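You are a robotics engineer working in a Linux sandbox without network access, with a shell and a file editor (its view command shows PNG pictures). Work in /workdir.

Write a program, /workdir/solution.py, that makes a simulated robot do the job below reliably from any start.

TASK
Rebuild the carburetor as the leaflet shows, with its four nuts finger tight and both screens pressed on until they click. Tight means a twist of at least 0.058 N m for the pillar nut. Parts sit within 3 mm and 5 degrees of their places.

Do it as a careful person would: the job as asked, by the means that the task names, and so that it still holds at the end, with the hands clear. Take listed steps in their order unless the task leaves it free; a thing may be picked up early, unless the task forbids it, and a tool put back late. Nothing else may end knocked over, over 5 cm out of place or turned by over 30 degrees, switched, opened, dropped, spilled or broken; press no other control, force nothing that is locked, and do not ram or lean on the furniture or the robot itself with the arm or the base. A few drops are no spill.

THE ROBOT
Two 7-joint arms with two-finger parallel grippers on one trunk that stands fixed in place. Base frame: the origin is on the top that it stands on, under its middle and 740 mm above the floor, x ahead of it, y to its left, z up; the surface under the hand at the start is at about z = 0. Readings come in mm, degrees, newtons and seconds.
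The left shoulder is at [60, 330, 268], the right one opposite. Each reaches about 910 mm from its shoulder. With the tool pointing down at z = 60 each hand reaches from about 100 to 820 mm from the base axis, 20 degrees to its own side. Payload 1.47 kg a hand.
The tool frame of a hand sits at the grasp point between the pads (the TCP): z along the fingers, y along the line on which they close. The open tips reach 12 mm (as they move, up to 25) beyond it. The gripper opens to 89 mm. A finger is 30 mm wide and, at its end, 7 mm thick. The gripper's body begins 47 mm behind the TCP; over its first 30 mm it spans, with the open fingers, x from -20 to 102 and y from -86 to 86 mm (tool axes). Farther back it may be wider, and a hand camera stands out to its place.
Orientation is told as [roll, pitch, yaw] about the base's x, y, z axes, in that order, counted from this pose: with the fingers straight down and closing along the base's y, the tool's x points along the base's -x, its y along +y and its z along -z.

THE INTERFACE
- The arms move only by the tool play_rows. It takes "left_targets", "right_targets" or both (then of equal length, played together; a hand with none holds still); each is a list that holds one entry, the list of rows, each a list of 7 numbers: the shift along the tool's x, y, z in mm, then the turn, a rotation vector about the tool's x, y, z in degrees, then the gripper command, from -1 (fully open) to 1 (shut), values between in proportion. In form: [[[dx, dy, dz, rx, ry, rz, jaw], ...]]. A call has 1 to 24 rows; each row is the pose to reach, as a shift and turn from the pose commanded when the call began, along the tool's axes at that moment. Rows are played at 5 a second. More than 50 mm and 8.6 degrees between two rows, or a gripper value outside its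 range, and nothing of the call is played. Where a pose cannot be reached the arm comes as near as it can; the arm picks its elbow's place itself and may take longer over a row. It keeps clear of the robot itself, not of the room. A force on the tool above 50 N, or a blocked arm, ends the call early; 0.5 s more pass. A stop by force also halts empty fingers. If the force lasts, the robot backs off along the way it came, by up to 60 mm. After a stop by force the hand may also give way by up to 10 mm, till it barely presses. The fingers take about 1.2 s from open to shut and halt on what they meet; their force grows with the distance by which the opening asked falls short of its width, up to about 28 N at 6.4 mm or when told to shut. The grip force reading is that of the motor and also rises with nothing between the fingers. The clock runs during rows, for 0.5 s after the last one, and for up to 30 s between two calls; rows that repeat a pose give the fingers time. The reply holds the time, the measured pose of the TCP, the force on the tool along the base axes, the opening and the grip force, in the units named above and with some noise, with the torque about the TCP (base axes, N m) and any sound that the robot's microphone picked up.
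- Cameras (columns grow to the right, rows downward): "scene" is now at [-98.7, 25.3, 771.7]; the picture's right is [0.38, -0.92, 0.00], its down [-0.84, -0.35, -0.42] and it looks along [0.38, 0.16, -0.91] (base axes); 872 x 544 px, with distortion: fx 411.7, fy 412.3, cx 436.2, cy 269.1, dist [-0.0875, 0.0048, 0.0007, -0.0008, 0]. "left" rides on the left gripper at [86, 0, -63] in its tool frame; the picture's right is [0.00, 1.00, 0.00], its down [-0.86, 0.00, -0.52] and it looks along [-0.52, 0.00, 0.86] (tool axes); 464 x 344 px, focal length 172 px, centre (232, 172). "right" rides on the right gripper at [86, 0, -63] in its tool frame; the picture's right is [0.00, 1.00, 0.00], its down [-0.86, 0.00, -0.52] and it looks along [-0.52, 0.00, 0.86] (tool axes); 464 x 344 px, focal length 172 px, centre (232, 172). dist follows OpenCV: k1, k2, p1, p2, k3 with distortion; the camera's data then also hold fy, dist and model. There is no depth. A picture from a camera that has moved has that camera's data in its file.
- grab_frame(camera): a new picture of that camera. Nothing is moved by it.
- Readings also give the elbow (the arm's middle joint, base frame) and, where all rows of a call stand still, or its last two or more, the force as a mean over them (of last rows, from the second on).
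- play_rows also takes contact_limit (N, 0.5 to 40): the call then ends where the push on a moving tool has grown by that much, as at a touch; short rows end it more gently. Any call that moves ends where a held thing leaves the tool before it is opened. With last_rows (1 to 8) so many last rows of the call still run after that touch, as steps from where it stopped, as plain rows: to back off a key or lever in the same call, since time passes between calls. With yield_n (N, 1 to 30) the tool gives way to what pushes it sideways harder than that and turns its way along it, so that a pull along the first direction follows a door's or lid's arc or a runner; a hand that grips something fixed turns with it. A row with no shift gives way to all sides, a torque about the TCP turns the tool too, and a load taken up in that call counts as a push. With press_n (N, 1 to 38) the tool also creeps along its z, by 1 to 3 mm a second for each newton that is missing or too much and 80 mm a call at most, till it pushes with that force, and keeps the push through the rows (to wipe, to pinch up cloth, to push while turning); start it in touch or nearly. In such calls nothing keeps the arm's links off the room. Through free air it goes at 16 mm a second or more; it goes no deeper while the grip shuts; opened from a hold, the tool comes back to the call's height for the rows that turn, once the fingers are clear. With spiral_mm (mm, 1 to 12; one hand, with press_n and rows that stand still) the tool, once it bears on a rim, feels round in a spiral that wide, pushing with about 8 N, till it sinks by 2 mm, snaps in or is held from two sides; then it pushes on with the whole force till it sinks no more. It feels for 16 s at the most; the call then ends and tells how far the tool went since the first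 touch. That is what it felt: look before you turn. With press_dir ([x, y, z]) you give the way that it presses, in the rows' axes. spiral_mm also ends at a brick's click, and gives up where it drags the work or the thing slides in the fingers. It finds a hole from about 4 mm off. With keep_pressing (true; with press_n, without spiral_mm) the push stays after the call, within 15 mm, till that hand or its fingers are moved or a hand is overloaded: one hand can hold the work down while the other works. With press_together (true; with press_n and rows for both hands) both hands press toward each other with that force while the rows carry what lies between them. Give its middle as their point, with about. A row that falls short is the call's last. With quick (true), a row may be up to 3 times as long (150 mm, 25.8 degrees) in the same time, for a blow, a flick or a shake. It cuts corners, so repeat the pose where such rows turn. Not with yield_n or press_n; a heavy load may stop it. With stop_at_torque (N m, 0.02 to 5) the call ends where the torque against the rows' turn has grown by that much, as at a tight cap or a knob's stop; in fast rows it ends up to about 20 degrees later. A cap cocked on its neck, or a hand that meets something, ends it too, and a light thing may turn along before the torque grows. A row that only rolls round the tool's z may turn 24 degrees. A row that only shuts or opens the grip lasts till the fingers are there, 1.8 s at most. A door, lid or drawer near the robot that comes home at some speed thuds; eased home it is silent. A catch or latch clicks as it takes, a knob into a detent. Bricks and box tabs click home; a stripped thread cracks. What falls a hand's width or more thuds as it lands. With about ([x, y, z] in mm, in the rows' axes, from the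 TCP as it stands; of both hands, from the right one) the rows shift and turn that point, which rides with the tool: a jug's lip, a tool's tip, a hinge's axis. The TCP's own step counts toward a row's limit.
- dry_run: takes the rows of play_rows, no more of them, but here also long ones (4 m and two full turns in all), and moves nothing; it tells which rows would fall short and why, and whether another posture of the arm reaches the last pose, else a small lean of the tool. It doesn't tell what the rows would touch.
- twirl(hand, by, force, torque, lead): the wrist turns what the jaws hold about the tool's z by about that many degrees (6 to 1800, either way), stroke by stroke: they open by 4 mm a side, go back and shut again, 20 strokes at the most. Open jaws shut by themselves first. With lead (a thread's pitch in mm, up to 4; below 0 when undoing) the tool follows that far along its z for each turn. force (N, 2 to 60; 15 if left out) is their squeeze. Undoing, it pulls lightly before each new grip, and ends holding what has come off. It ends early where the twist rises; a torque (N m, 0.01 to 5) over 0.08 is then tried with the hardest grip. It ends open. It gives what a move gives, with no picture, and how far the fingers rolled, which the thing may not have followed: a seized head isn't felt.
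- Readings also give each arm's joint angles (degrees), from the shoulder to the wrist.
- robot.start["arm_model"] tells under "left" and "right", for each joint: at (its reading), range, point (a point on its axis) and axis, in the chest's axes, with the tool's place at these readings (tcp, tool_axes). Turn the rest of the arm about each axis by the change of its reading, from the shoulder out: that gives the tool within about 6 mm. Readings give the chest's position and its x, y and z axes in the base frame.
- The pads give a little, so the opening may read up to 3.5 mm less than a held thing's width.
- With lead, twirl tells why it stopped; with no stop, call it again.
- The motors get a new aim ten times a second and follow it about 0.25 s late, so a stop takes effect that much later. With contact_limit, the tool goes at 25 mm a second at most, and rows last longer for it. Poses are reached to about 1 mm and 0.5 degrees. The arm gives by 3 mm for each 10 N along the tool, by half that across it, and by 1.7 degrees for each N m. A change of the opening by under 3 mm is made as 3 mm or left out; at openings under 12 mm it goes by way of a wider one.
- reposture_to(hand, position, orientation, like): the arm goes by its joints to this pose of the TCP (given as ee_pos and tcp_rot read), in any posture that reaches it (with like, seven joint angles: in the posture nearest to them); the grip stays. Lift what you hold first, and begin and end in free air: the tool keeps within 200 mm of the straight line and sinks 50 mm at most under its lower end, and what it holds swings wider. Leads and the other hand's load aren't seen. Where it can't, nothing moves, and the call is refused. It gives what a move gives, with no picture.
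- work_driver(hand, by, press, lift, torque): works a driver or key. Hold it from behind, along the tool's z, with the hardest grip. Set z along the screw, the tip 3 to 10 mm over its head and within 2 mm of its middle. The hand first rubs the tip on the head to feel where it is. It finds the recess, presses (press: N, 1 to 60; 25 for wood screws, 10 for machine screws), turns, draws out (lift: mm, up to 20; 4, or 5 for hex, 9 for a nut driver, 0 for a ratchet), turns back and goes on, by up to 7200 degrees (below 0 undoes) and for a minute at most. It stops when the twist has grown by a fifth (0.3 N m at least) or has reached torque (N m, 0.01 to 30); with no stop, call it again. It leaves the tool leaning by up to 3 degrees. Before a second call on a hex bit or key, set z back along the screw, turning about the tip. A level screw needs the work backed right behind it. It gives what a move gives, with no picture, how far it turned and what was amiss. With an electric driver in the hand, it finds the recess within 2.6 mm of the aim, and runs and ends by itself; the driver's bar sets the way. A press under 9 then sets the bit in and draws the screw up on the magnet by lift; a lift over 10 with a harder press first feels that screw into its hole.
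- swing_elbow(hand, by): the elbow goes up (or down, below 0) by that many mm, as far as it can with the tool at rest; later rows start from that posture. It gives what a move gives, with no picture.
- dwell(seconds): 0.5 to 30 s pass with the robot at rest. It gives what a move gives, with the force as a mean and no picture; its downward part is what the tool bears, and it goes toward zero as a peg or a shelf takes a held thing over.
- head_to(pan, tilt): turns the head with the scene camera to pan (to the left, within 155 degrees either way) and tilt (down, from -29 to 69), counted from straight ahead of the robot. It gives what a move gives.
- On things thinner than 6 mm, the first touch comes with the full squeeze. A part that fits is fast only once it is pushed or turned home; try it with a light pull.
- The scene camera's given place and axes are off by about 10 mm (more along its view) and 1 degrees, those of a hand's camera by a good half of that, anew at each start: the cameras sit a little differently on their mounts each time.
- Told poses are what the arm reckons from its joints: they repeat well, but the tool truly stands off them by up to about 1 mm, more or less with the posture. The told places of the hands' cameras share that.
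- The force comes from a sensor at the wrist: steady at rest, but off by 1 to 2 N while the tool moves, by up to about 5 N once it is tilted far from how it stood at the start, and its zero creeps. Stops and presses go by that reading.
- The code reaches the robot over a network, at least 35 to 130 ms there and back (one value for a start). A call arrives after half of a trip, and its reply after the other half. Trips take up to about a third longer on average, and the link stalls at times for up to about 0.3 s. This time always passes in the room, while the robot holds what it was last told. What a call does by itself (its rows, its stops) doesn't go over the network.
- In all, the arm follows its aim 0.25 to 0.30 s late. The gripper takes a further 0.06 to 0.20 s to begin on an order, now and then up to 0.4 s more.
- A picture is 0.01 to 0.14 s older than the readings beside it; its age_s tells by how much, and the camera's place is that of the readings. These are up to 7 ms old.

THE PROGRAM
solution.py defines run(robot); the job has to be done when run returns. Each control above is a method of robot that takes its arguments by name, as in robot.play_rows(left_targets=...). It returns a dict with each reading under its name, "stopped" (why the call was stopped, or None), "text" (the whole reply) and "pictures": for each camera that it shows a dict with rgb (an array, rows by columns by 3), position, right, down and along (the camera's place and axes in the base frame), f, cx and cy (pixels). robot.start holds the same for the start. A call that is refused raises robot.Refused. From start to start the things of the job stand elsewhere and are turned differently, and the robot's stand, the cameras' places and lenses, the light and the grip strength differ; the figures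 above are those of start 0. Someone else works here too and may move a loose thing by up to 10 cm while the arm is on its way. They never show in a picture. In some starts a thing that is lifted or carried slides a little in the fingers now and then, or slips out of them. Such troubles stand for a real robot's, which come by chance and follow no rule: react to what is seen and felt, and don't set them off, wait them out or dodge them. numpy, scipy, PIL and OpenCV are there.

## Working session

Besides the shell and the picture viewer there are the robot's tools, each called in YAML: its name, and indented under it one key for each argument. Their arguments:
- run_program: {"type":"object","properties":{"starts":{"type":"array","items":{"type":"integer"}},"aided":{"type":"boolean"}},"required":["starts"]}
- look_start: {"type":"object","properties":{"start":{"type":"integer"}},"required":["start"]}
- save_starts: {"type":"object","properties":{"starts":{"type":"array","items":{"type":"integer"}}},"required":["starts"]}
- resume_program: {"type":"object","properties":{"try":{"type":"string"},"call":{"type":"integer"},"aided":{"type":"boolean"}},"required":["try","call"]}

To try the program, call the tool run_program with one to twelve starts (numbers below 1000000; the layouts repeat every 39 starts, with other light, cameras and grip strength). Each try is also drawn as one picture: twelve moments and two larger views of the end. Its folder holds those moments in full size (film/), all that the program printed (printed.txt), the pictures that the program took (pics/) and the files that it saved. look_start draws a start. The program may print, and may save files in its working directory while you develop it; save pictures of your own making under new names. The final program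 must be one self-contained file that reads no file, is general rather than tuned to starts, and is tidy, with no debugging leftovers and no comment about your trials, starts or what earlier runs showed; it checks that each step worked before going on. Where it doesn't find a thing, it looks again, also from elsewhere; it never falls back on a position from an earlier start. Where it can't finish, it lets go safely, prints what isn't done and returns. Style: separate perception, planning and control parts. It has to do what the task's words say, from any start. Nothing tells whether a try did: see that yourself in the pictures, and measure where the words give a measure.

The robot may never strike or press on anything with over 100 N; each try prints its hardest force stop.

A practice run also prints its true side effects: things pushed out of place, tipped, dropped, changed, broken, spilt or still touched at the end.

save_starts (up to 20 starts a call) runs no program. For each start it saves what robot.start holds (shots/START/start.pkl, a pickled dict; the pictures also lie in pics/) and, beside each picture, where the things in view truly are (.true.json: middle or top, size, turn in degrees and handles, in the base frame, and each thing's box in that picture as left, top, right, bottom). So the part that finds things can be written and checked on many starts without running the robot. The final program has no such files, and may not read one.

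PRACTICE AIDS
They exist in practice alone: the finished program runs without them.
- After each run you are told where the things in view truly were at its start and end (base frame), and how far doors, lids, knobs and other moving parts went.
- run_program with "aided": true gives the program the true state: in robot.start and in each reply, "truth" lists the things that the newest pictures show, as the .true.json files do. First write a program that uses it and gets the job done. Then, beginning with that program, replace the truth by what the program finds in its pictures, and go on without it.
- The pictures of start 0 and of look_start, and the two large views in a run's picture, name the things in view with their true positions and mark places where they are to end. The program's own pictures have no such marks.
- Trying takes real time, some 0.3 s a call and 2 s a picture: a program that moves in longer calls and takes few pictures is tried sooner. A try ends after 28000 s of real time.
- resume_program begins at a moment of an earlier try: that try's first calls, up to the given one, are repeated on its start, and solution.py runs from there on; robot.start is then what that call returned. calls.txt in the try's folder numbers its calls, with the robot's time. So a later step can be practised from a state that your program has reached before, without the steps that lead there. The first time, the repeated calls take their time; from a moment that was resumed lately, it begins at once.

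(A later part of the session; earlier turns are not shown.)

```bash
cd /workdir; for s in 24 3 9 14; do echo "=== $s"; grep "SQUEEZE\|gripped\|put down\|BAD\|after slip" runs/039_start$s/notes.txt | cut -d']' -f2- | tr '\n' ' ' | sed 's/SQUEEZE/\n/g' | cut -c1-220; echo; done; for s in 22 61; do grep -v "lowered\|dry run" runs/039_start$s/notes.txt | cut -c1-200; done
```

```text
=== 24
 
 4.5   gripped 52.9 2.5 [-1.2 -0.6  0.9] [0.53 0.24 0.3 ]   put down [-0.19 -0.63 -0.  ] [-1.1  0.4  0.3]  
 7   gripped 50.8 3.5 [-1.5  0.3  2.3] [0.04 0.54 0.6 ]   put down [-0.47  0.07 -0.6 ] [-0.5  0.   0.1]  
 9.5   gripped 48.3 5.2 [-1.1 -0.2  1.4] [-0.4   0.13  0.6 ]   put down [-0.19  0.36 -0.5 ] [-0.8  0.   0.5]  
 4.5   gripped 50.8 2.7 [-0.7  0.4  0.9] [-0.09  0.08  0.6 ]    after slip 51.3 50.8 0.0  BAD 4.5 the screen slipped out of the fingers  
 7   gripped 50.5 3.4 [-1.3 -0.2  2.7] [-0.19  0.4   0.5 ]   put down [-0.07  0.16 -0.3 ] [-0.7 -0.1 -0.1]  
 9.5   gripped 48.3 5.6 [-1.4 -0.3  2.3] [-0.49  0.17  1.  ]   put down [-0.1  -0.27 -0.1 ] [-1.  -0.4  0.6]  
 4.5   gripped 52.9 1.7 [-1.   0.5  1.3] [0.21 0.23 0.4 ]    after slip 52.1 52.9 0.1  BAD 4.5 the screen slipped out of the fingers  
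 7   gripped 50.5 3.6 [-1.3  0.6  2.8] [0.19 0.14 0.86]   put down [ 0.68 -0.41 -0.36] [-0.6 -0.2  0.3]  
 9.5   gripped 48.9 5.2 [-1.1 -0.1  2. ] [-0.6   0.88  0.8 ]   put down [-0.45 -0.1  -0.2 ] [-0.7 -0.2  0.5]  
 4.5   gripped 52.4 2.4 [-0.9 -0.8  2.3] [-0.12 -0.38  1.  ]    after slip 52.4 52.4 1.7  BAD 4.5 the screen slid in the fingers   put down [ 0.27  0.31 -3.2 ] [-1.2 -0.4  2.2]  
 7   gripped 50.5 3.7 [-0.8 -0.1  1.8] [0.34 0.38 0.5 ]   put down [-0.64 -0.27 -0.4 ] [-0.6 -0.1  0.4]  
 9.5   gripped 48.3 5.3 [-0.8  0.4  0.9] [0.44 0.29 0.2 ]   put down [-0.46 -0.96 -0.1 ] [-0.4  0.2  0.5]  
 4.5   gripped 52.1 2.1 [-0.9 -0.6  1.8] [-0.02  0.55  0.4 ]   put down [0.69 0.28 0.2 ] [-0.8 -0.1  0.4]  
 7   gripped 50.0 3.8 [-0.9 -0.3  2.5] [-0.26 -0.19  0.9 ]   put down [ 0.5   0.54 -0.2 ] [-0.8  0.   0.4]  
 9.5   gripped 48.3 4.2 [-0.7 -0.5  1.3] [ 0.4  -0.25  0.9 ]   put down [ 0.18  0.52 -0.6 ] [-0.8 -0.7  0.7] 

=== 3
 
 4.5   gripped 52.4 2.4 [-0.6 -0.3  0.4] [0.13 0.25 0.36]   put down [ 0.38 -0.22 -1.86] [-0.3  0.  -0.7]  
 7   gripped 50.8 3.1 [-0.6  0.   0.4] [0.56 0.3  0.7 ]   put down [ 0.34  0.47 -0.8 ] [-0.3  0.  -0.7]  
 9.5   gripped 48.3 4.3 [-0.6  0.   0.9] [-0.39  0.2   0.6 ]   put down [-0.36 -0.21 -0.3 ] [-0.4 -0.2 -0.4]  
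 4.5   gripped 52.4 2.3 [-0.1 -0.3 -0.4] [0.19 0.32 0.1 ]   put down [ 0.41  0.15 -1.4 ] [-0.2  0.  -0.4]  
 7   gripped 50.4 2.8 [-0.7 -0.5  1.2] [-0.13 -0.04  0.9 ]   put down [ 0.34  0.17 -0.6 ] [-0.7 -0.5 -0.1]  
 9.5   gripped 48.1 4.4 [-0.2  0.2 -0.5] [ 0.09 -0.4   0.  ]   put down [ 0.06 -0.12 -0.3 ] [-0.2 -0.2 -0.5]  
 4.5   gripped 52.4 2.2 [-0.3 -0.2  0.3] [-0.01 -0.48  0.3 ]   put down [ 0.14  0.23 -1.6 ] [-0.4  0.3 -0.4]  
 7   gripped 50.4 3.0 [-0.7 -0.1  1.3] [-0.36 -0.32  0.2 ]   put down [-0.02  0.44 -0.5 ] [-0.4  0.  -0.4]  
 9.5   gripped 48.3 4.9 [-0.7  0.1  1.1] [ 0.19 -0.06  0.9 ]   put down [ 0.11  0.44 -0.7 ] [-0.3  0.1 -0.3]  
 4.5   gripped 51.5 2.5 [-0.8 -0.8  1.7] [-0.35  0.44  0.6 ]   put down [ 0.38  0.63 -1.4 ] [ 0.  -0.2 -0.1]  
 7   gripped 50.4 2.5 [-0.3 -0.4  0.9] [-0.08 -0.01  0.4 ]    after slip 48.8 50.4 0.0  BAD 7 the screen slipped out of the fingers  
 9.5   gripped 48.8 4.2 [0.1 0.1 1.3] [-0.23  0.5   0.7 ]   put down [ 0.06  0.56 -0.3 ] [-0.2 -0.1 -0.7]  
 4.5   gripped 52.4 2.3 [-0.3  0.1  1.4] [0.77 0.48 0.8 ]   put down [ 0.26 -0.54 -1.6 ] [-0.3 -0.1  0. ]  
 7   gripped 50.4 3.4 [ 0.  -0.3  0.7] [-0.09  0.29  0.8 ]   put down [ 0.82  0.15 -0.8 ] [-0.4  0.  -0.6]  
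 9.5   gripped 49.2 8.5 [-4.7 -2.9 14.2] [0.8  0.77 2.9 ]   put down [0.23 0.03 0.7 ] [-0.5  0.2  0.2] 

=== 9
 
 4.5   gripped 51.9 2.2 [ 0.1 -0.1  1.2] [ 0.34 -0.26  0.2 ]    after slip 51.5 51.9 1.6  BAD 4.5 the screen slid in the fingers   put down [ 0.14 -0.34 -3.3 ] [-0.3  0.2  1.9]  
 7   gripped 49.9 3.4 [-0.5  0.   1. ] [0.21 0.1  0.3 ]   put down [ 0.88 -0.55 -0.6 ] [ 0.   0.3 -0.2]  
 9.5   gripped 48.8 4.5 [-0.7  0.1  2.2] [0.2  0.17 0.9 ]   put down [-0.32  0.08  0.2 ] [ 0.2 -0.2  0.3]  
 4.5   gripped 52.3 2.0 [-0.5 -0.1  1.9] [0.11 0.24 0.4 ]   put down [-0.26 -0.07 -1.4 ] [ 0.2  0.  -0.1]  
 7   gripped 50.3 3.2 [-0.8 -0.5  2.5] [-0.09 -0.38  0.7 ]   put down [ 0.22  0.11 -0.6 ] [ 0.  -0.2  0.2]  
 9.5   gripped 48.8 3.9 [-0.2  0.1  2.5] [-0.35  0.36  0.8 ]   put down [ 0.09  0.27 -0.3 ] [ 0.2 -0.1  0.4]  
 4.5   gripped 51.9 2.8 [0.  0.2 2.2] [ 0.12 -0.59  0.9 ]   put down [ 0.31  0.19 -1.  ] [ 0.1 -0.2  0.3]  
 7   gripped 50.3 3.8 [-1.  -0.5  4. ] [0.03 0.38 1.2 ]   put down [-0.06 -0.35 -0.3 ] [ 0.  -0.1  0.7]  
 9.5   gripped 48.8 4.1 [0.1 0.  2.3] [0.14 0.31 0.6 ]   put down [0.15 0.08 0.  ] [ 0.1 -0.4  0.5]  
 4.5   gripped 51.9 1.8 [ 0.1 -0.5  2.1] [ 0.37 -0.05  0.5 ]   put down [-0.11 -0.03 -0.6 ] [ 0.1 -0.3  0.3]  
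 7   gripped 49.9 3.3 [-0.5 -0.4  2.4] [0.24 0.66 0.9 ]   put down [ 0.57 -0.17 -0.2 ] [ 0.3 -0.3  0.5]  
 9.5   gripped 48.4 4.6 [0.2 0.1 2.5] [-0.14  0.53  0.9 ]   put down [ 0.1 -0.1 -0.3] [ 0.4 -0.4  1. ]  
 4.5   gripped 51.9 2.5 [ 0.1 -0.4  2.2] [-0.21  0.34  0.4 ]   put down [ 0.17 -0.31 -1.2 ] [ 0.6 -0.4  0.6]  
 7   gripped 49.9 3.7 [ 0.  -0.7  2.6] [0.   0.28 0.6 ]   put down [ 0.13 -0.37  0.  ] [ 0.4 -0.4  0.6]  
 9.5   gripped 48.8 4.2 [-0.6 -0.4  3.7] [ 0.03 -0.08  0.8 ]   put down [ 0.01  0.48 -0.1 ] [ 0.4 -0.2  1.4] 

=== 14
 
 4.5   gripped 52.4 2.3 [ 0.  -0.2  0.8] [-0.09 -0.04  0.4 ]   put down [-0.48  0.08 -0.7 ] [ 0.  -0.2  0.3]  
 7   gripped 52.4 5.9 [-0.3 -2.3  6.4] [0.59 0.35 1.9 ]   put down [-0.18  0.24  1.4 ] [0.2 0.3 1.1]  
 9.5   gripped 48.4 4.4 [0.2 0.3 1. ] [-0.03 -0.34 -0.4 ]   put down [ 0.17  0.11 -0.1 ] [0.3 0.1 0.2]  
 4.5   gripped 52.4 1.8 [ 0.4 -0.2  0.6] [ 0.16 -0.48  0.5 ]   put down [ 0.48  0.31 -1.5 ] [0.4 0.1 0.4]  
 7   gripped 50.8 3.9 [-0.4 -0.1  1.6] [-0.15 -0.04  0.  ]   put down [-0.33 -0.13 -0.2 ] [0.4 0.  0.2]  
 9.5   gripped 48.4 4.9 [ 0.  -0.2  2.3] [0.35 0.8  0.6 ]   put down [-0.29 -0.29 -0.2 ] [0.4 0.3 0.3]  
 4.5  BAD 4.5 the screen isn't where it was  
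 7   gripped 49.9 3.2 [0.  0.1 1.8] [ 0.08 -0.07  0.4 ]   put down [ 0.34  0.4  -1.1 ] [0.2 0.  0.1]  
 9.5   gripped 48.8 5.5 [-0.4 -0.9  3. ] [-0.25 -0.1   1.1 ]   put down [-0.17  0.11 -0.3 ] [0.3 0.  0.4]  
 4.5   gripped 51.9 1.9 [-0.3  0.4  0.8] [-0.43 -0.09  0.7 ]   put down [ 0.6   0.14 -1.5 ] [0.3 0.6 0.4]  
 7   gripped 50.4 3.7 [-0.1 -0.3  3.2] [-0.07  0.05  1.5 ]   put down [-0.18  0.19 -0.2 ] [0.  0.2 0.1]  
 9.5   gripped 48.8 5.3 [-0.8 -0.6  3.6] [0.25 0.08 0.2 ]   put down [ 0.17 -0.29 -0.5 ] [-0.1  0.4  0.2]  
 4.5   gripped 51.9 2.0 [0.1 0.1 0.7] [ 0.51 -0.06  0.1 ]   put down [-0.09  0.46 -0.1 ] [ 0.1  0.2 -0.1]  
 7   gripped 50.4 3.8 [-0.2 -0.4  2.8] [-0.4   0.21  1.2 ]   put down [ 0.27 -0.26 -0.6 ] [0.3 0.4 0.2]  
 9.5   gripped 48.8 5.4 [0.4 0.  1.7] [-0.06  0.05  1.  ]   put down [-0.18  0.28 -0.4 ] [0.  0.2 0. ] 

[11 23s] calibrated left 5 0.95 [305.05  25.05] 0.05
[45 79s] calibrated right 5 0.94 [304.64  25.18] -0.1
[63 107s] found 21
[63 107s]   suspects idle jet [(0.23, array([459., 111.,   0.])), (0.18, array([452., 413.,   0.]))]
[63 107s]   suspects idle jet [(0.57, array([350., 104.,   8.])), (0.25, array([323., -50.,   8.]))]
[68 148s] UNWIND left [  62.    12.  -132.   110.3    9.    77.9 -107.7] [-55.8   -7.79  -8.38 110.41  -1.35  77.17 -99.  ]
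[75 162s]   recognise idle jet [350.45 104.4    8.  ] 4 [(0.37, 0)]
[85 186s] UNWIND right [  41.    20.8 -117.   109.8   18.7   80.5  -96.1] [-69.67  -7.94   4.26 110.47   0.69  77.33 -81.  ]
[88 194s]   recognise idle jet [323.27 -50.14   8.  ] 4 [(0.1, 0), (-0.05, 65)]
[92 210s] UNWIND left [-113.1  -10.7   43.9  109.8    7.6   78.2  -26.1] [-76.97  -7.59  11.1  109.82   1.55  77.77 -21.  ]
[95 217s]   recognise idle jet [459.39 111.27   0.  ] 2 [(0.27, 0), (0.16, 89), (0.07, 84)]
[99 224s]   recognise idle jet [451.75 412.88   0.  ] 2 [(0.01, 89), (-0.09, 89), (-0.01, 89)]
[99 224s] FOUND idle jet [350.42 104.43  21.88] 0 0.37
[100 224s] PLAN idle jet [350. 104.] left 8.96 5.97 lean 28 28 lead [ 4.  9. 19.] gap 15 to [445. 165.   0.] [-47. -16.  46. 155.  18.  37.  28.]
[103 261s]  seen [0.16 0.8  0.  ] 0.0 0.54
[106 266s]  gripped 8.2 27.7 [0.3 0.3 0.2] [-0.28 -0.24  0.21]
[110 277s]  put down [ 0.2   0.24 -0.26] [0.3 0.3 0.8]
[113 280s] PLAN idle jet [445. 165.] left 5.72 0.0 lean 0 0 lead [ 0.  0. 27.] gap 21.0 to [291.  36. 104.] [-41.  16.  51. 133.  20.  47.  59.]
[115 286s]  seen [-0.1  -1.17  0.  ] 0.0 0.75
[118 291s]  gripped 8.2 28.3 [ 0.6 -0.2  0.4] [-0.13  0.45 -0.42]
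[121 296s]   in hand 0.55 -0.0 0.55
[121 296s]  held [-0.48  0.1  -0.04] 8.2
[121 296s]  site [ 0.31 -0.3   0.06] 0.94
[127 306s]  sunk? 4.5
[129 308s] DONE jet
[129 308s] real 502.05 cpu 101.18 wall 16:33:25
[11 24s] calibrated left 5 0.94 [304.65  25.99] 0.02
[45 78s] calibrated right 5 0.95 [304.69  25.12] -0.1
[63 105s] found 21
[63 105s]   suspects idle jet [(0.28, array([197., -48.,   0.])), (0.21, array([452., 412.,   0.]))]
[63 105s]   suspects idle jet [(0.48, array([350., 106.,   8.])), (0.17, array([295., -51.,   8.]))]
[73 156s]   recognise idle jet [349.84 105.65   8.  ] 4 [(0.43, 0)]
[73 156s] FOUND idle jet [350.28 105.54  22.42] 0 0.43
[74 156s] PLAN idle jet [350. 106.] left 8.47 5.48 lean 28 28 lead [ 4.  9. 19.] gap 15 to [445. 165.   0.] [ -0. -14.  31. 155.  12.  38. 111.]
[77 193s]  seen [-2.8   4.44  0.  ] 0.0 0.37
[80 198s]  gripped 8.1 27.7 [-0.2  0.6  1.3] [ 0.02  0.21 -0.24]
[83 206s]  put down [0.15 0.28 0.52] [-0.2  1.1  1.5]
[86 209s] PLAN idle jet [445. 165.] left 5.72 0.0 lean 0 0 lead [ 0.  0. 27.] gap 21.0 to [291.  36. 104.] [  4.  10.   5. 132.  34.  52.  50.]
[88 216s]  seen [ 2.1  -4.78  0.  ] 0.0 0.59
[91 221s]  gripped 8.1 27.8 [-0.1  0.1  0.1] [ 0.16  0.09 -0.22]
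[94 226s]   in hand 0.4 -0.0 0.4
[94 226s]  held [-0.21  0.1  -0.01] 8.1
[94 226s]  site [0.05 0.55 0.07] 0.94
[100 237s]  sunk? 4.5
[102 238s] DONE jet
[102 238s] real 434.76 cpu 93.23 wall 16:31:46
```

```bash
cd /workdir/dev; ls; wc -l p*.py; cat build.sh; cat p4_plan.py
```

```text
base0.py
build.sh
cover.py
cover2.py
det.py
diag.py
dv.py
evall.py
evdet.py
evlie.py
evnut.py
evplan.py
evpush.py
evrec.py
fake.py
geo.py
hooks.py
hov.py
ik.py
kin0.py
lie.py
old
p0_head.py
p1_shape.py
p2_hand.py
p3_view.py
p4_plan.py
p5_arm.py
p6_crew.py
p7_job.py
stock
strip_notes.py
sub.py
x1.py
x2.py
x3.py
x4.py
x5.py
   136 p0_head.py
   307 p1_shape.py
    38 p2_hand.py
   576 p3_view.py
   718 p4_plan.py
   172 p5_arm.py
   163 p6_crew.py
   395 p7_job.py
  2505 total
#!/bin/bash
# build.sh dev [extra.py] | final
cd /workdir/dev
if [ "$1" = final ]; then cat p[0-9]_*.py | python3 strip_notes.py > ../solution.py; else cat p[0-9]_*.py $2 hooks.py > ../solution.py; fi
python3 -m py_compile ../solution.py && wc -l ../solution.py; rm -rf ../__pycache__
# ======================================================================================
# Planning
# ======================================================================================

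def about_z(a):
    c, s, o = np.cos(a), np.sin(a), np.zeros_like(a)
    return np.stack([c, -s, o, s, c, o, o, o, o + 1], -1).reshape(*np.shape(a), 3, 3)


def about_y(a):
    c, s, o = np.cos(a), np.sin(a), np.zeros_like(a)
    return np.stack([c, o, s, o, o + 1, o, -s, o, c], -1).reshape(*np.shape(a), 3, 3)


def strain(margin, ample, least):
    """A cost that is 0 where a margin is ample, 1 where it is least and endless below that."""
    return np.where(margin < least, np.inf, (np.maximum(ample - margin, 0) / (ample - least)) ** 2)


class Chain:
    """The kinematics of a seven-joint arm whose joint axes are upright and level by turns."""

    def __init__(self, model, chest):
        points, axes = np.array(model["point"], float), unit(np.array(model["axis"], float))
        tool = pose_of(model["tcp"], np.array(model["tool_axes"]).T)
        for k in reversed(range(7)):
            undo = shift(*points[k]) @ turn(*(-model["at"][k] * axes[k])) @ shift(*-points[k])
            points[k:], axes[k:], tool = carry(undo, points[k:]), axes[k:] @ undo[:3, :3].T, undo @ tool
        self.limits, self.signs = np.array(model["range"], float), np.sign(axes.sum(1))
        self.shoulder, self.tool_axes = points[0] + chest, tool[:3, :3]
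        self.upper, self.fore, self.hand = points[3] - points[0], points[4] - points[3], tool[:3, 3] - points[4]

    def bones(self, postures):
        """The elbow, the forearm's knee, the wrist and the flange for each posture."""
        q = np.radians(postures * self.signs).T
        upper = about_z(q[0]) @ about_y(q[1]) @ about_z(q[2])
        fore = upper @ about_y(q[3])
        hand = fore @ about_z(q[4]) @ about_y(q[5])
        elbow = self.shoulder + upper @ self.upper
        wrist = elbow + fore @ self.fore
        return elbow, elbow + fore @ (self.fore * [1, 0, 0.3]), wrist, wrist + hand @ (self.hand * [1, 0, 0.2])

    def postures(self, pose):
        """Joint angles that bring the tool to a pose, for many angles of the last joint."""
        last = np.radians(np.arange(-171.0, 172, 3))
        hand = pose[:3, :3] @ self.tool_axes.T @ about_z(-last)
        to_wrist = pose[:3, 3] - hand @ self.hand - self.shoulder
        upper, fore = np.linalg.norm(self.upper), np.linalg.norm(self.fore)
        found = []
        with np.errstate(invalid="ignore", divide="ignore"):
            bend = np.arccos(((to_wrist ** 2).sum(1) - upper ** 2 - fore ** 2) / (2 * upper * fore))
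            bend += np.arctan2(*self.upper[::2]) - np.arctan2(*self.fore[::2])
            way, way_in_fore = unit(to_wrist), unit(self.upper @ about_y(bend) + self.fore)
            hinge = hand[:, :, 1]
            along = (way * hinge).sum(1, keepdims=True)
            first = unit(way - along * hinge)
            cosine = way_in_fore[:, 2:] / np.sqrt(1 - along ** 2)
            for side in (1, -1):
                z = cosine * first + side * np.sqrt(1 - cosine ** 2) * np.cross(hinge, first)
                y = unit(np.cross(z, way)) * np.sign(way_in_fore[:, :1])
                forearm = np.stack([np.cross(y, z), y, z], -1)
                u, w = forearm @ about_y(-bend), np.swapaxes(forearm, 1, 2) @ hand
                s = np.where(u[:, 2, 0] < 0, 1, -1)
                found.append(np.c_[np.arctan2(s * u[:, 1, 2], s * u[:, 0, 2]), s * np.arccos(u[:, 2, 2]),
                                   np.arctan2(s * u[:, 2, 1], -s * u[:, 2, 0]), bend,
                                   np.arctan2(-w[:, 0, 1], w[:, 1, 1]), np.arctan2(-w[:, 2, 0], w[:, 2, 2]), last])
        found = np.degrees(np.vstack(found)) * self.signs
        return found[((found > self.limits[:, 0]) & (found < self.limits[:, 1])).all(1)]

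    def awkwardness(self, postures):
        """A cost for joints near their limits, an outstretched arm and an elbow that hangs sideways."""
        elbow, _, wrist, _ = self.bones(postures)
        margins = np.minimum(postures - self.limits[:, 0], self.limits[:, 1] - postures)
        cost = 2 * strain(margins, np.array([20, 15, 15, 13, 15, 15, 30]), 3.5).sum(1)
        cost += 3 * strain(postures[:, 3], 55, 28) + 3 * strain(-np.abs(postures[:, 4]), -50, -100)
        normal = unit(np.cross(elbow - self.shoulder, wrist - self.shoulder))
        sag = np.degrees(np.arcsin(np.abs(normal[:, 2])))
        return np.where(elbow[:, 2] < self.shoulder[2] + 20, np.inf, cost + 4 * strain(-sag, 0, -45))

    def can_screw(self, posture):
        """Whether the last joint has room for a full stroke clockwise."""
        return self.limits[6, 1] - self.signs[6] * posture[6] > 220

    def bearing(self, pose):
        return np.degrees(np.arctan2(*(pose[:2, 3] - self.shoulder[:2])[::-1]))

    def radius(self, pose):
        return np.linalg.norm(pose[:2, 3] - self.shoulder[:2])

    def place(self, radius, bearing, z):
        return np.r_[self.shoulder[:2] + carry(turn(z=bearing), (radius, 0, 0))[:2], z]


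WORK_REACH = np.array([300, 410])


class Room:
    """Where things are, and what the arms must keep clear of."""

    def __init__(self, chains, body):
        pole = [Drum(52, 0, 60), Box((-60, -27, 0), (30, 27, 340)), Box((-160, -35, 300), (10, 35, 850))]
        column = [Drum(64, 0, 15), Drum(54, 0, 200), Drum(62, 200, 330)]
        self.pole = Thing(Shape(pole), np.eye(4))
        self.columns = {chain: Thing(Shape(column), shift(*chain.shoulder[:2])) for chain in chains}
        self.idle_arms = {chain: Thing(Shape([Drum(136, 197, 620)]), shift(*chain.shoulder[:2])) for chain in chains}
        # The robot keeps its hands farther from itself than a touch would need.
        round_pole = [Drum(60, 0, 68), Box((-68, -35, 0), (38, 35, 340)), Box((-168, -43, 292), (18, 43, 850))]
        round_column = Shape([Drum(73, 0, 60, top_radius=77), Drum(75, 60, 190), Drum(83, 190, 350)])
        self.shunned = [Thing(Shape(round_pole), np.eye(4)), *(Thing(round_column, c.pose) for c in self.columns.values())]
        self.body = Thing(BODY_BLOCK, body)
        wall = Box((385, -2000, 0), (500, 2000, 1000))
        next_station = [Box((-90, -1400, 0), (400, -545, 190)), Box((-95, -545, 0), (160, -475, 75)),
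                        Box((-95, -475, 0), (160, -422, 40)), Box((160, -545, 0), (215, -442, 190))]
        self.bench = Thing(Shape([wall, *next_station]), raised(body, -DECK))
        self.leaflet = Thing(Shape([Box((0, -300, 0), (60, 300, 320))]), body @ shift(215, 0, -DECK) @ LEAFLET_LEAN)
        self.things = []

    def count(self, kind):
        return sum(thing.kind is kind for thing in self.things)

    def work_area(self):
        """The middle of the place where the parts are laid out."""
        return self.body.pose[:2, 3] + (30, 15)

    def screens(self):
        """Boxes that hide what lies behind them, each with the way into its frame."""
        corners = [(-54, -76), (94, -76), (94, 76), (-54, 76), (-54, -76)]
        body = [Box((*a, -14), (*b, 0)) for a, b in zip(corners, corners[1:])]
        body += [Box((-54, -76, -16), (94, 76, -14)), Box((-30, -72, -DECK), (80, 72, -16))]
        return [*((inverse(self.body.pose), box) for box in body), (np.eye(4), Box((-40, -25, 0), (28, 25, 330))),
                *((inverse(column.pose), Box((-45, -45, 0), (45, 45, 300))) for column in self.columns.values())]

    def is_bench(self, points):
        """Which level places a loose part may lie on."""
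        places = points * [1, 1, 0] + [0, 0, 10]
        local, behind = carry(inverse(self.body.pose), places), carry(LEAFLET_LEAN @ inverse(self.leaflet.pose), places)
        free = (local[..., 1] > -405) & (local[..., 0] < 360) & (points[..., 0] > 15)
        free &= (np.abs(local[..., 0] - 15) > 66) | (np.abs(local[..., 1]) > 86)
        free &= (behind[..., 0] < 0) | (np.abs(behind[..., 1]) > 208)
        for thing in [self.pole, *self.columns.values()]:
            free &= thing.distance(places) > 11
        return free

    def is_plate(self, points):
        """Which level places lie on the plate that the body stands on."""
        local = carry(inverse(self.body.pose), points) * [1, 1, 0] + (5 - DECK) * UP
        return (FOOT_PLATE.distance(local) < 0) & (FOOT_BOLTS.distance(local) > 4)

    def grounds(self, kind, strayed):
        """Where a part of a kind may rest: down by the bench, in a hole of its block or, once it has strayed, on a flat top.

        Much else looks like a spring on its side, so that is looked for only where it is likely.
        """
        def top_of(thing):
            height = thing.pose[2, 3] + thing.shape.solids[0].high[2]
            return Ground(height, lambda points: thing.distance(points * [1, 1, 0] + height * UP) < 1, plain, thing)

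        def holes_of(block):
            holes = carry(block.pose, [(*at, 0) for at in RACK_HOLES])[:, :2]
            return Ground(RACK_FLOOR, lambda points: np.linalg.norm(points[..., None, :2] - holes, axis=-1).min(-1) < 3, (), block)

        plain = () if kind.shape.coiled else kind.falls
        flat = [self.body, *(thing for thing in self.things if thing.kind in (COVER, JET_BLOCK, NUT_BLOCK))]
        return [Ground(0.0, self.is_bench, kind.falls if strayed else plain),
                Ground(DECK + FOOT_PLATE.high[2], self.is_plate, plain, self.body),
                *(holes_of(thing) for thing in flat if thing.kind is JET_BLOCK and kind is EMULSION),
                *(top_of(thing) for thing in flat if strayed)]

    def bench_cells(self, middle, reach):
        """Places spread over the bench within a reach, or two, of a middle, at the height of a small part."""
        cells = Chart(middle - reach, middle + reach, 25).points(25).reshape(-1, 3)
        return cells[self.is_bench(cells) & (np.abs(cells[:, :2] - middle) <= reach).all(1)]

    def other_arms(self, chain):
        return [idle for other, idle in self.idle_arms.items() if other is not chain]

    def nearness(self, poses, skin, things, ample, least):
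        """For each pose of something with that skin, a cost for coming near the bench or some things."""
        points = carry(poses, skin)
        cost = np.where(points[..., 2].min(1) < least, np.inf, 0.0)
        for thing in things:
            near = (thing.distance(poses[:, :3, 3]) < 165 + ample) & (cost < np.inf)
            if near.any():
                local = carry(inverse(thing.pose), points[near])
                near_points = np.linalg.norm(local, axis=-1) < thing.shape.span + ample
                room = np.full(near_points.shape, np.inf)
                for solid in thing.shape.solids:
                    room[near_points] = solid.distance(local[near_points])
                    cost[near] += 3 * strain(room.min(1), ample, least)
        return cost

    def hand_cost(self, chain, poses, skin, ample=14.0, least=0.3, leave_out=()):
        things = [*self.shunned, *self.other_arms(chain), self.body, self.bench, self.leaflet, *self.things]
        return self.nearness(poses, skin, [thing for thing in things if thing not in leave_out], ample, least)

    def part_cost(self, poses, skin, leave_out):
        things = [self.pole, *self.columns.values(), self.body, self.bench, self.leaflet, *self.things]
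        return self.nearness(poses, skin, [thing for thing in things if thing not in leave_out], 6, -1)

    def cramped(self, chain, poses, skin):
        """Which poses leave the hand too little room for moving fast."""
        return self.hand_cost(chain, np.asarray(poses), skin, 15, 14) == np.inf

    def arm_cost(self, chain, postures, pose):
        """For each posture, a cost for what the arm's links come near, its own shoulder included."""
        bones = np.array(chain.bones(postures))
        points = np.concatenate([bones[:-1] + share * np.diff(bones, axis=0) for share in (0.25, 0.5, 0.75, 1)])
        others = [self.pole, *self.other_arms(chain), *(column for other, column in self.columns.items() if other is not chain)]
        room = np.min([thing.distance(points) for thing in [*others, self.body, self.bench, self.leaflet]], axis=(0, 1))
        room = np.minimum(room, points[..., 2].min(0) - 25)
        housing = chain.shoulder + about_z(np.radians(postures[:, 0] * chain.signs[0])) @ [0, 78 * chain.signs[0], 0]
        balls = [(bones[2], 50), (bones[3], 42), (carry(pose, (0, 0, -110)), 55), (carry(pose, (80, 0, -80)), 30)]
        own = [self.columns[chain].distance(middle) - radius for middle, radius in balls[:2]]
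        own += [np.linalg.norm(middle - housing, axis=1) - 52 - radius for middle, radius in balls]
        return 3 * strain(room, 110, 55) + 3 * strain(np.min(own, axis=0), 35, 2)

    def best_posture(self, chain, pose):
        """The best posture for a pose and its cost, which is endless if there is none."""
        postures = chain.postures(pose)
        cost = chain.awkwardness(postures)
        postures, cost = postures[cost < np.inf], cost[cost < np.inf]
        if not len(postures):
            return None, np.inf
        cost += self.arm_cost(chain, postures, pose)
        return postures[cost.argmin()], cost.min()


def effort(a, b, pitch, angle):
    """How many steps of that length or angle lead from one pose to another."""
    return max(np.linalg.norm(b[:3, 3] - a[:3, 3]) / pitch, np.linalg.norm(rotation_vector(b @ inverse(a))) / angle)


TALLEST_PART = 52.0


def plan_way(room, chain, start, posture, goal, goal_posture, skin, low=False):
    """Poses that swing round the arm's foot to a goal and rise where something is in the way.

    The hand turns the way that its last joint allows. A low way stays near the bench for as long as it can.
    """
    sweep = wrap(chain.bearing(goal) - chain.bearing(start))
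    swing = sweep - chain.signs[6] * ((0 if goal_posture is None else goal_posture[6]) - posture[6])
    swing += wrap(heading(goal) - heading(start) - swing)
    unswung, radii, heights = turn(z=-swing) @ goal, (chain.radius(start), chain.radius(goal)), (start[2, 3], goal[2, 3])
    best = np.inf, None

    def height(share):
        from_top = share if heights[0] > heights[1] else 1 - share
< truncated lines 302-501 >
...       [Seat(TRUMPET, at, COVER_THICK, STUD_TOP, 33) for at in BARRELS],
         [Seat(NUT, at, COVER_THICK + FLANGE_THICK, STUD_TOP, 40, proud=5) for at in STUDS],
         [Seat(SCREEN, at, BELL_TOP - 8, BELL_TOP, 66, proud=1) for at in BARRELS]]


@dataclass(frozen=True, eq=False)
class Pick:
    """One way to take hold of a part."""
    cost: float
    chain: Chain
    part: Thing
    hold: Hold
    grip: np.ndarray      # the tool's pose in the part's frame
    posture: np.ndarray
    lead: np.ndarray      # the straight step by which the hand comes and goes

    def pose(self, share=0.0):
        """The tool's pose at the part, or that share of the lead away from it."""
        return shift(*share * self.lead) @ self.part.pose @ self.grip


@dataclass(frozen=True, eq=False)
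class Transfer:
    """One way to take a part from where it is to a goal."""
    cost: float
    pick: Pick
    goal: np.ndarray      # the part's pose at the end
    posture: np.ndarray

    @property
    def end(self):
        return self.goal @ self.pick.grip


class Push(Transfer):
    """A transfer in which the part slides over the bench in front of the fingertips."""


def grips_from_above(hold):
    """For each turn of the hand, a stack of poses of the tool in a part's frame, and their costs."""
    return [(hand_at(hold.along, 0, hold.tips + tip_reach(hold.width), yaw)[None], np.zeros(1)) for yaw in hold.yaws]


def slanted_grips(hold, yaws, slants, rests):
    """Grips that lean round the closing axis and keep the fingertips off the bench in each resting pose."""
    line = np.arange(hold.zone[0], hold.zone[1] + 0.1, 0.5)
    across, up = (grid.ravel() for grid in np.meshgrid(np.arange(-20, 20.1, 1), np.arange(-8, hold.zone[1] + 14, 1)))
    patch, grips = np.round(across / 5) + 100 * np.round(up / 5), []
    for yaw in yaws:
        for slant in slants:
            axes = hand_at(hold.along, 0, 0, yaw) @ turn(y=slant)
            tips = carry(shift(hold.along) @ turn(z=yaw), np.c_[across, 0 * up, up])
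            corners = tips + np.array([-15.5, 15.5])[:, None, None] * axes[:3, 0]
            clear = (corners[..., 2].min(0) > hold.floor + 1.5) | (hold.floor == 0)
            for rest in rests:
                clear &= (carry(rest, corners)[..., 2].min(0) > min(1.4, hold.width / 11)) & ((rest @ axes)[2, 2] < -0.3)
            on_pad = (np.c_[0 * line + hold.along, 0 * line, line] - tips[:, None]) @ axes[:3, :3]
            bears = (np.abs(on_pad[..., 0]) < 14) & (on_pad[..., 2] < -1) & (on_pad[..., 2] > -24)
            length = bears.sum(1) / 2
            margin = np.minimum(15 - np.abs(on_pad[..., 0]), -on_pad[..., 2]).max(1)
            cost = 2 * strain(length, min(10, np.ptp(line)), 1.5) + 2 * strain(margin, 7, 1.2) + abs(slant) / 40
            cost = np.where(clear, cost + 0.5 - up / 100 + np.abs(across) / 100, np.inf)
            order = np.argsort(cost)[:np.isfinite(cost).sum()]
            best = order[np.unique(patch[order], return_index=True)[1]]
            if len(best):
                poses = np.array([pose_of(tip, axes[:3, :3]) for tip in tips[best]])
                grips.append((poses @ shift(z=-tip_reach(hold.width)), cost[best]))
    return grips


def plan_lead(room, chain, part, hold, grasp):
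    """The cost of the best straight step that frees the hand and the part for rising, and that step."""
    skin, load = hand_skin(hold.open_gap), carry(inverse(grasp) @ part.pose, part.shape.core)
    racks = [thing for thing in room.things if thing is not part and not has_room(part, [thing])]
    tips = carry(grasp, [(x, 0, tip_reach(hold.width)) for x in (-15.5, 15.5)])
    leads = []
    for slope in (0, 0.5, 1) if lean(grasp) > 10 and not racks else (0,):
        way = unit((1 - slope) * UP - slope * grasp[:3, 2])
        lead = way * (max((carry(grasp, load) @ way).max() - (tips @ way).min(), 0) + 16)
        steps = [*np.outer((0, 0.33, 0.67), lead), *(lead + np.outer((0, 30, 60, 100), UP))]
        poses = np.array([shift(*step) @ grasp for step in steps])
        cost = room.hand_cost(chain, poses, skin, leave_out=[part]).max() + room.best_posture(chain, poses[4])[1] / 2
        cost += room.part_cost(poses[1:], load, [part, *racks]).max()
        leads.append((cost + slope / 4, lead))
    return min(leads, key=lambda lead: lead[0])


def plan_picks(room, chain, part, hold, grips, most):
    """The best ways in which an arm can take hold of a part, one at most for each turn of the hand."""
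    skin, options, picks = hand_skin(hold.open_gap), [], []
    for poses, costs in grips:
        posture, strained = room.best_posture(chain, part.pose @ poses[costs.argmin()])
        if strained < np.inf:
            total = costs + strained + room.hand_cost(chain, part.pose @ poses, skin[::5], leave_out=[part])
            options += [(total[k], costs[k], poses[k]) for k in np.argsort(total)[:2] if total[k] < np.inf]
    for _, cost, grip in sorted(options, key=lambda option: option[0])[:6 * most]:
        if len(picks) < most and all(effort(grip, pick.grip, np.inf, 1) > 1 for pick in picks):
            posture, strained = room.best_posture(chain, part.pose @ grip)
            tight, lead = plan_lead(room, chain, part, hold, part.pose @ grip)
            if strained + tight < np.inf:
                picks.append(Pick(cost + strained + tight, chain, part, hold, grip, posture, lead))
    return picks


def plan_transfers(room, chains, part, hold, grips, goals, most=24):
    """The ways to take a part to one of some poses. chains gives a cost for the use of each arm."""
    skin, known, found = hand_skin(hold.open_gap), {}, []

    def reach(chain, pose):
        key = chain, (pose.round(2) + 0.0).tobytes()
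        if key not in known:
            posture, cost = room.best_posture(chain, pose)
            corridor = np.array([pose, raised(pose, 20), raised(pose, 40)])
            if cost < np.inf:
                cost += room.hand_cost(chain, corridor, skin, leave_out=[part]).max()
            if cost < np.inf:
                cost += room.best_posture(chain, corridor[-1])[1] / 2
            known[key] = posture, cost
        return known[key]

    for chain, extra in chains.items():
        for pick in plan_picks(room, chain, part, hold, grips, most):
            for goal, goal_cost in goals:
                posture, cost = reach(chain, goal @ pick.grip)
                if cost < np.inf:
                    cost += extra + pick.cost + goal_cost + abs(posture[6] - pick.posture[6]) / 240
                    found.append(Transfer(cost, pick, goal, posture))
    return found


def plan_stand_off(room, chain, hover, kind):
    """The pose from which a hand sees both the part that it holds and the body. The cover would hide the body."""
    for by in (95, 70, 45) if kind is COVER else ():
        pose = hover @ shift(-by)
        if room.best_posture(chain, pose)[1] + room.hand_cost(chain, pose[None], hand_skin(HOLDS[kind].width), 30, 15)[0] < 5:
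            return pose
    return hover


def free_spots(room, part, near, count=4):
    """Open places on the bench, each with a cost, where a part can be put down and taken again from above."""
    cells = room.bench_cells(room.body.pose[:2, 3] + (0, 20), np.array([210, 380])) * [1, 1, 0] + [0, 0, 5]
    others = [room.body, room.pole, room.leaflet, room.bench, *(thing for thing in room.things if thing is not part)]
    free = np.min([thing.distance(cells) - 45 * (thing.kind is None) for thing in others], axis=0) - part.shape.radius
    radii = np.array([np.linalg.norm(cells[:, :2] - chain.shoulder[:2], axis=1) for chain in room.columns])
    cost = 4 * strain(free, 45, 4) + 3 * strain(radii.min(0), 290, 230) + 3 * strain(-radii.min(0), -560, -660)
    cost += np.linalg.norm(cells[:, :2] - near, axis=1) / 200
    spots = []
    while len(spots) < count and cost.min() < np.inf:
        k = cost.argmin()
        spots.append((shift(*cells[k, :2]), cost[k]))
        cost[np.linalg.norm(cells - cells[k], axis=1) < 90] = np.inf
    return spots


def open_goals(room, part, rest, near=None):
    """Poses, each with a cost, in which a part can be put down to rest like that."""
    spots = free_spots(room, part, part.pose[:2, 3] if near is None else near)
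    return [(spot @ turn(z=yaw) @ rest, cost) for spot, cost in spots for yaw in range(0, 360, 45)]


def sidelong_grips(part, spare, step):
    """For an upright part: its holds, each with grips from all round, and the pose in which it is put down."""
    options = []
    for hold in (replace(holds[part.kind], spare=spare) for holds in (HOLDS, OTHER_HOLDS) if part.kind in holds):
        yaws = [yaw + more for yaw in hold.yaws for more in range(0, 15, step) if not more or (yaw + 15) % 360 in hold.yaws]
        options.append((hold, slanted_grips(hold, yaws, np.arange(-70, 71, 14 if step > 7 else 7), [np.eye(4)])))
    return options, shift(-hold.along)


def crosswise(lying):
    """The two turns of the hand, in a lying part's frame, in which the fingers close level with the bench."""
    across = lying[:3, :3].T @ np.cross(UP, lying[:3, 2])
    return np.degrees(np.arctan2(across[1], across[0])) + np.array([90, -90])


def righting_grips(part, spare, step):
    """The same for standing up a part that lies on its side, or for laying down one that stands on its head."""
    hold, now = replace({**HOLDS, **OTHER_HOLDS}[part.kind], spare=spare), part.shape.grounded(part.pose)
    rest = np.eye(4) if part.on_side else part.shape.resting(*part.kind.falls[0])
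    slants = np.outer((1, -1), np.arange(27, 72, 0.6 * step) + 90 * (not part.on_side)).ravel()
    return [(hold, slanted_grips(hold, crosswise(now if part.on_side else rest), slants, [now, rest]))], rest


def plan_relayings(room, chains, part):
    """The ways to lay a fallen part on an open spot, pointing so that it is easy to stand up there."""
    (hold, grips), = righting_grips(part, 7, 15)[0]
    if not grips:
        return []
    skin, now, goals = hand_skin(hold.open_gap)[::5], part.shape.grounded(part.pose), []
    poses, costs = (np.array(column) for column in zip(*((poses[costs.argmin()], costs.min()) for poses, costs in grips)))
    for goal, cost in open_goals(room, part, shift(*-part.middle[:2]) @ now):
        ease = min(np.min(costs + room.hand_cost(chain, goal @ poses, skin, leave_out=[part])
                          + [room.best_posture(chain, grasp)[1] for grasp in goal @ poses]) for chain in chains)
        if ease < costs.min() + 3:
            goals.append((goal, cost + ease + 3))
    return plan_transfers(room, chains, part, hold, slanted_grips(hold, crosswise(now), range(-160, 161, 10), [now]), goals, 6)


PUSHING_RUN = 5.0


def pushing_grips(part, hold, bearing):
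    """Poses of the tool, in a part's frame, from which the fingers can push or draw it toward a bearing, and their costs."""
    skin = hand_skin(hold.width)
    asides, slants = (grid.ravel() for grid in np.meshgrid((0, 15, -15, 180, 165, 195), np.arange(-70, 71, 7)))
    ways = about_z(np.radians(bearing + wrap(asides, 180)))[:, :, 0]
    poses = np.array([hand_at(*part.middle - way * (part.shape.span + 40), bearing + aside) @ turn(y=slant)
                      for way, aside, slant in zip(ways, asides, slants)]) @ shift(z=-tip_reach(hold.width))
    poses[:, 2, 3] += hold.tips - carry(poses, skin)[..., 2].min(1)
    for _ in range(8):
        fingers = carry(poses, skin[skin[:, 2] > -15])
        gaps = part.distance(fingers)
        poses[:, :3, 3] += ways * (gaps.min(1, keepdims=True) - PUSHING_RUN)
    touching = fingers[np.arange(len(poses)), gaps.argmin(1)]
    downward = part.distance(touching + UP) - part.distance(touching)
    meets = np.min([part.distance(fingers + run * ways[:, None]).min(1) for run in PUSHING_RUN + np.arange(1, 6)], axis=0) < 0
    good = meets & (part.distance(carry(poses, skin)).min(1) > PUSHING_RUN - 1)
    toppling = np.maximum(touching[:, 2] / part.shape.bounds.half[:2].min() - 1, 0)
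    costs = np.abs(wrap(asides, 180)) / 15 + np.abs(slants) / 70 + 8 * downward ** 2 + 5 * toppling
    return inverse(part.pose) @ poses[good], costs[good]


def plan_pushes(room, chains, part):
    """The ways to push a part that no hand can get round to where there is more room."""
    def openness(step):
        blocks = [thing for thing in room.things if thing.kind not in PARTS]
        walls = [room.body, room.leaflet, room.pole, *room.columns.values(), *blocks]
        return np.sort([wall.distance(part.middle + step) for wall in walls])[:2] @ (1.3, 1)

    hold = Hold(20 * (part.kind in LARGE_KINDS), (0, 0), 2.0, spare=0)
    skin, found = hand_skin(hold.width), []
    for bearing in range(0, 360, 10):
        steps = np.outer((10, 20, 28, 36, 44, 54, 66, 80), turn(z=bearing)[:3, 0])
        goals = np.array([shift(*step) @ part.pose for step in steps])
        slides = room.part_cost(raised(goals, 1), part.shape.core, [part])
        gains = np.array([openness(step - PUSHING_RUN * unit(step)) - openness(0) for step in steps])
        losses = np.where((gains > 2) & (np.arange(len(steps)) > 1), -12 * np.tanh(gains / 18), np.inf)
        grips, costs = pushing_grips(part, hold, bearing)
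        if (np.maximum.accumulate(slides) + losses).min() == np.inf or not len(grips):
            continue
        for chain, extra in chains.items():
            def worth(grips, skin):
                tight = np.array([room.hand_cost(chain, goal @ grips, skin, leave_out=[part]) for goal in goals])
                return np.maximum.accumulate(tight / 3 + slides[:, None]) + losses[:, None]

            rough = worth(grips, skin[::5]).min(0) + costs
            options = [(grips[[k]], costs[[k]]) for k in np.argsort(rough)[:8] if rough[k] < np.inf]
            for pick in plan_picks(room, chain, part, hold, options, 3):
                exact = worth(pick.grip[None], skin)[:, 0]
                posture, cost = room.best_posture(chain, goals[exact.argmin()] @ pick.grip)
                if cost + exact.min() < np.inf:
                    found.append(Push(extra + pick.cost + cost + exact.min(), pick, goals[exact.argmin()], posture))
    return found


def plan_detours(room, chains, part):
    """The ways to take a part to an open spot. Where room is short, narrower grips are tried, and then pushes."""
    found = []
    for spare, step in ((13, 15), (7, 5)):
        if all(transfer.pick.cost > 6 for transfer in found):
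            options, rest = (sidelong_grips if part.upright else righting_grips)(part, spare, step)
            goals = open_goals(room, part, rest)
            found += [transfer for hold, grips in options for transfer in plan_transfers(room, chains, part, hold, grips, goals, 6)]
    if part.on_side and all(transfer.pick.cost > 6 for transfer in found):
        found += plan_relayings(room, chains, part)
    if all(transfer.pick.cost > 8 for transfer in found):
        found += plan_pushes(room, {chain: cost + 10 for chain, cost in chains.items()}, part)
    return found
```

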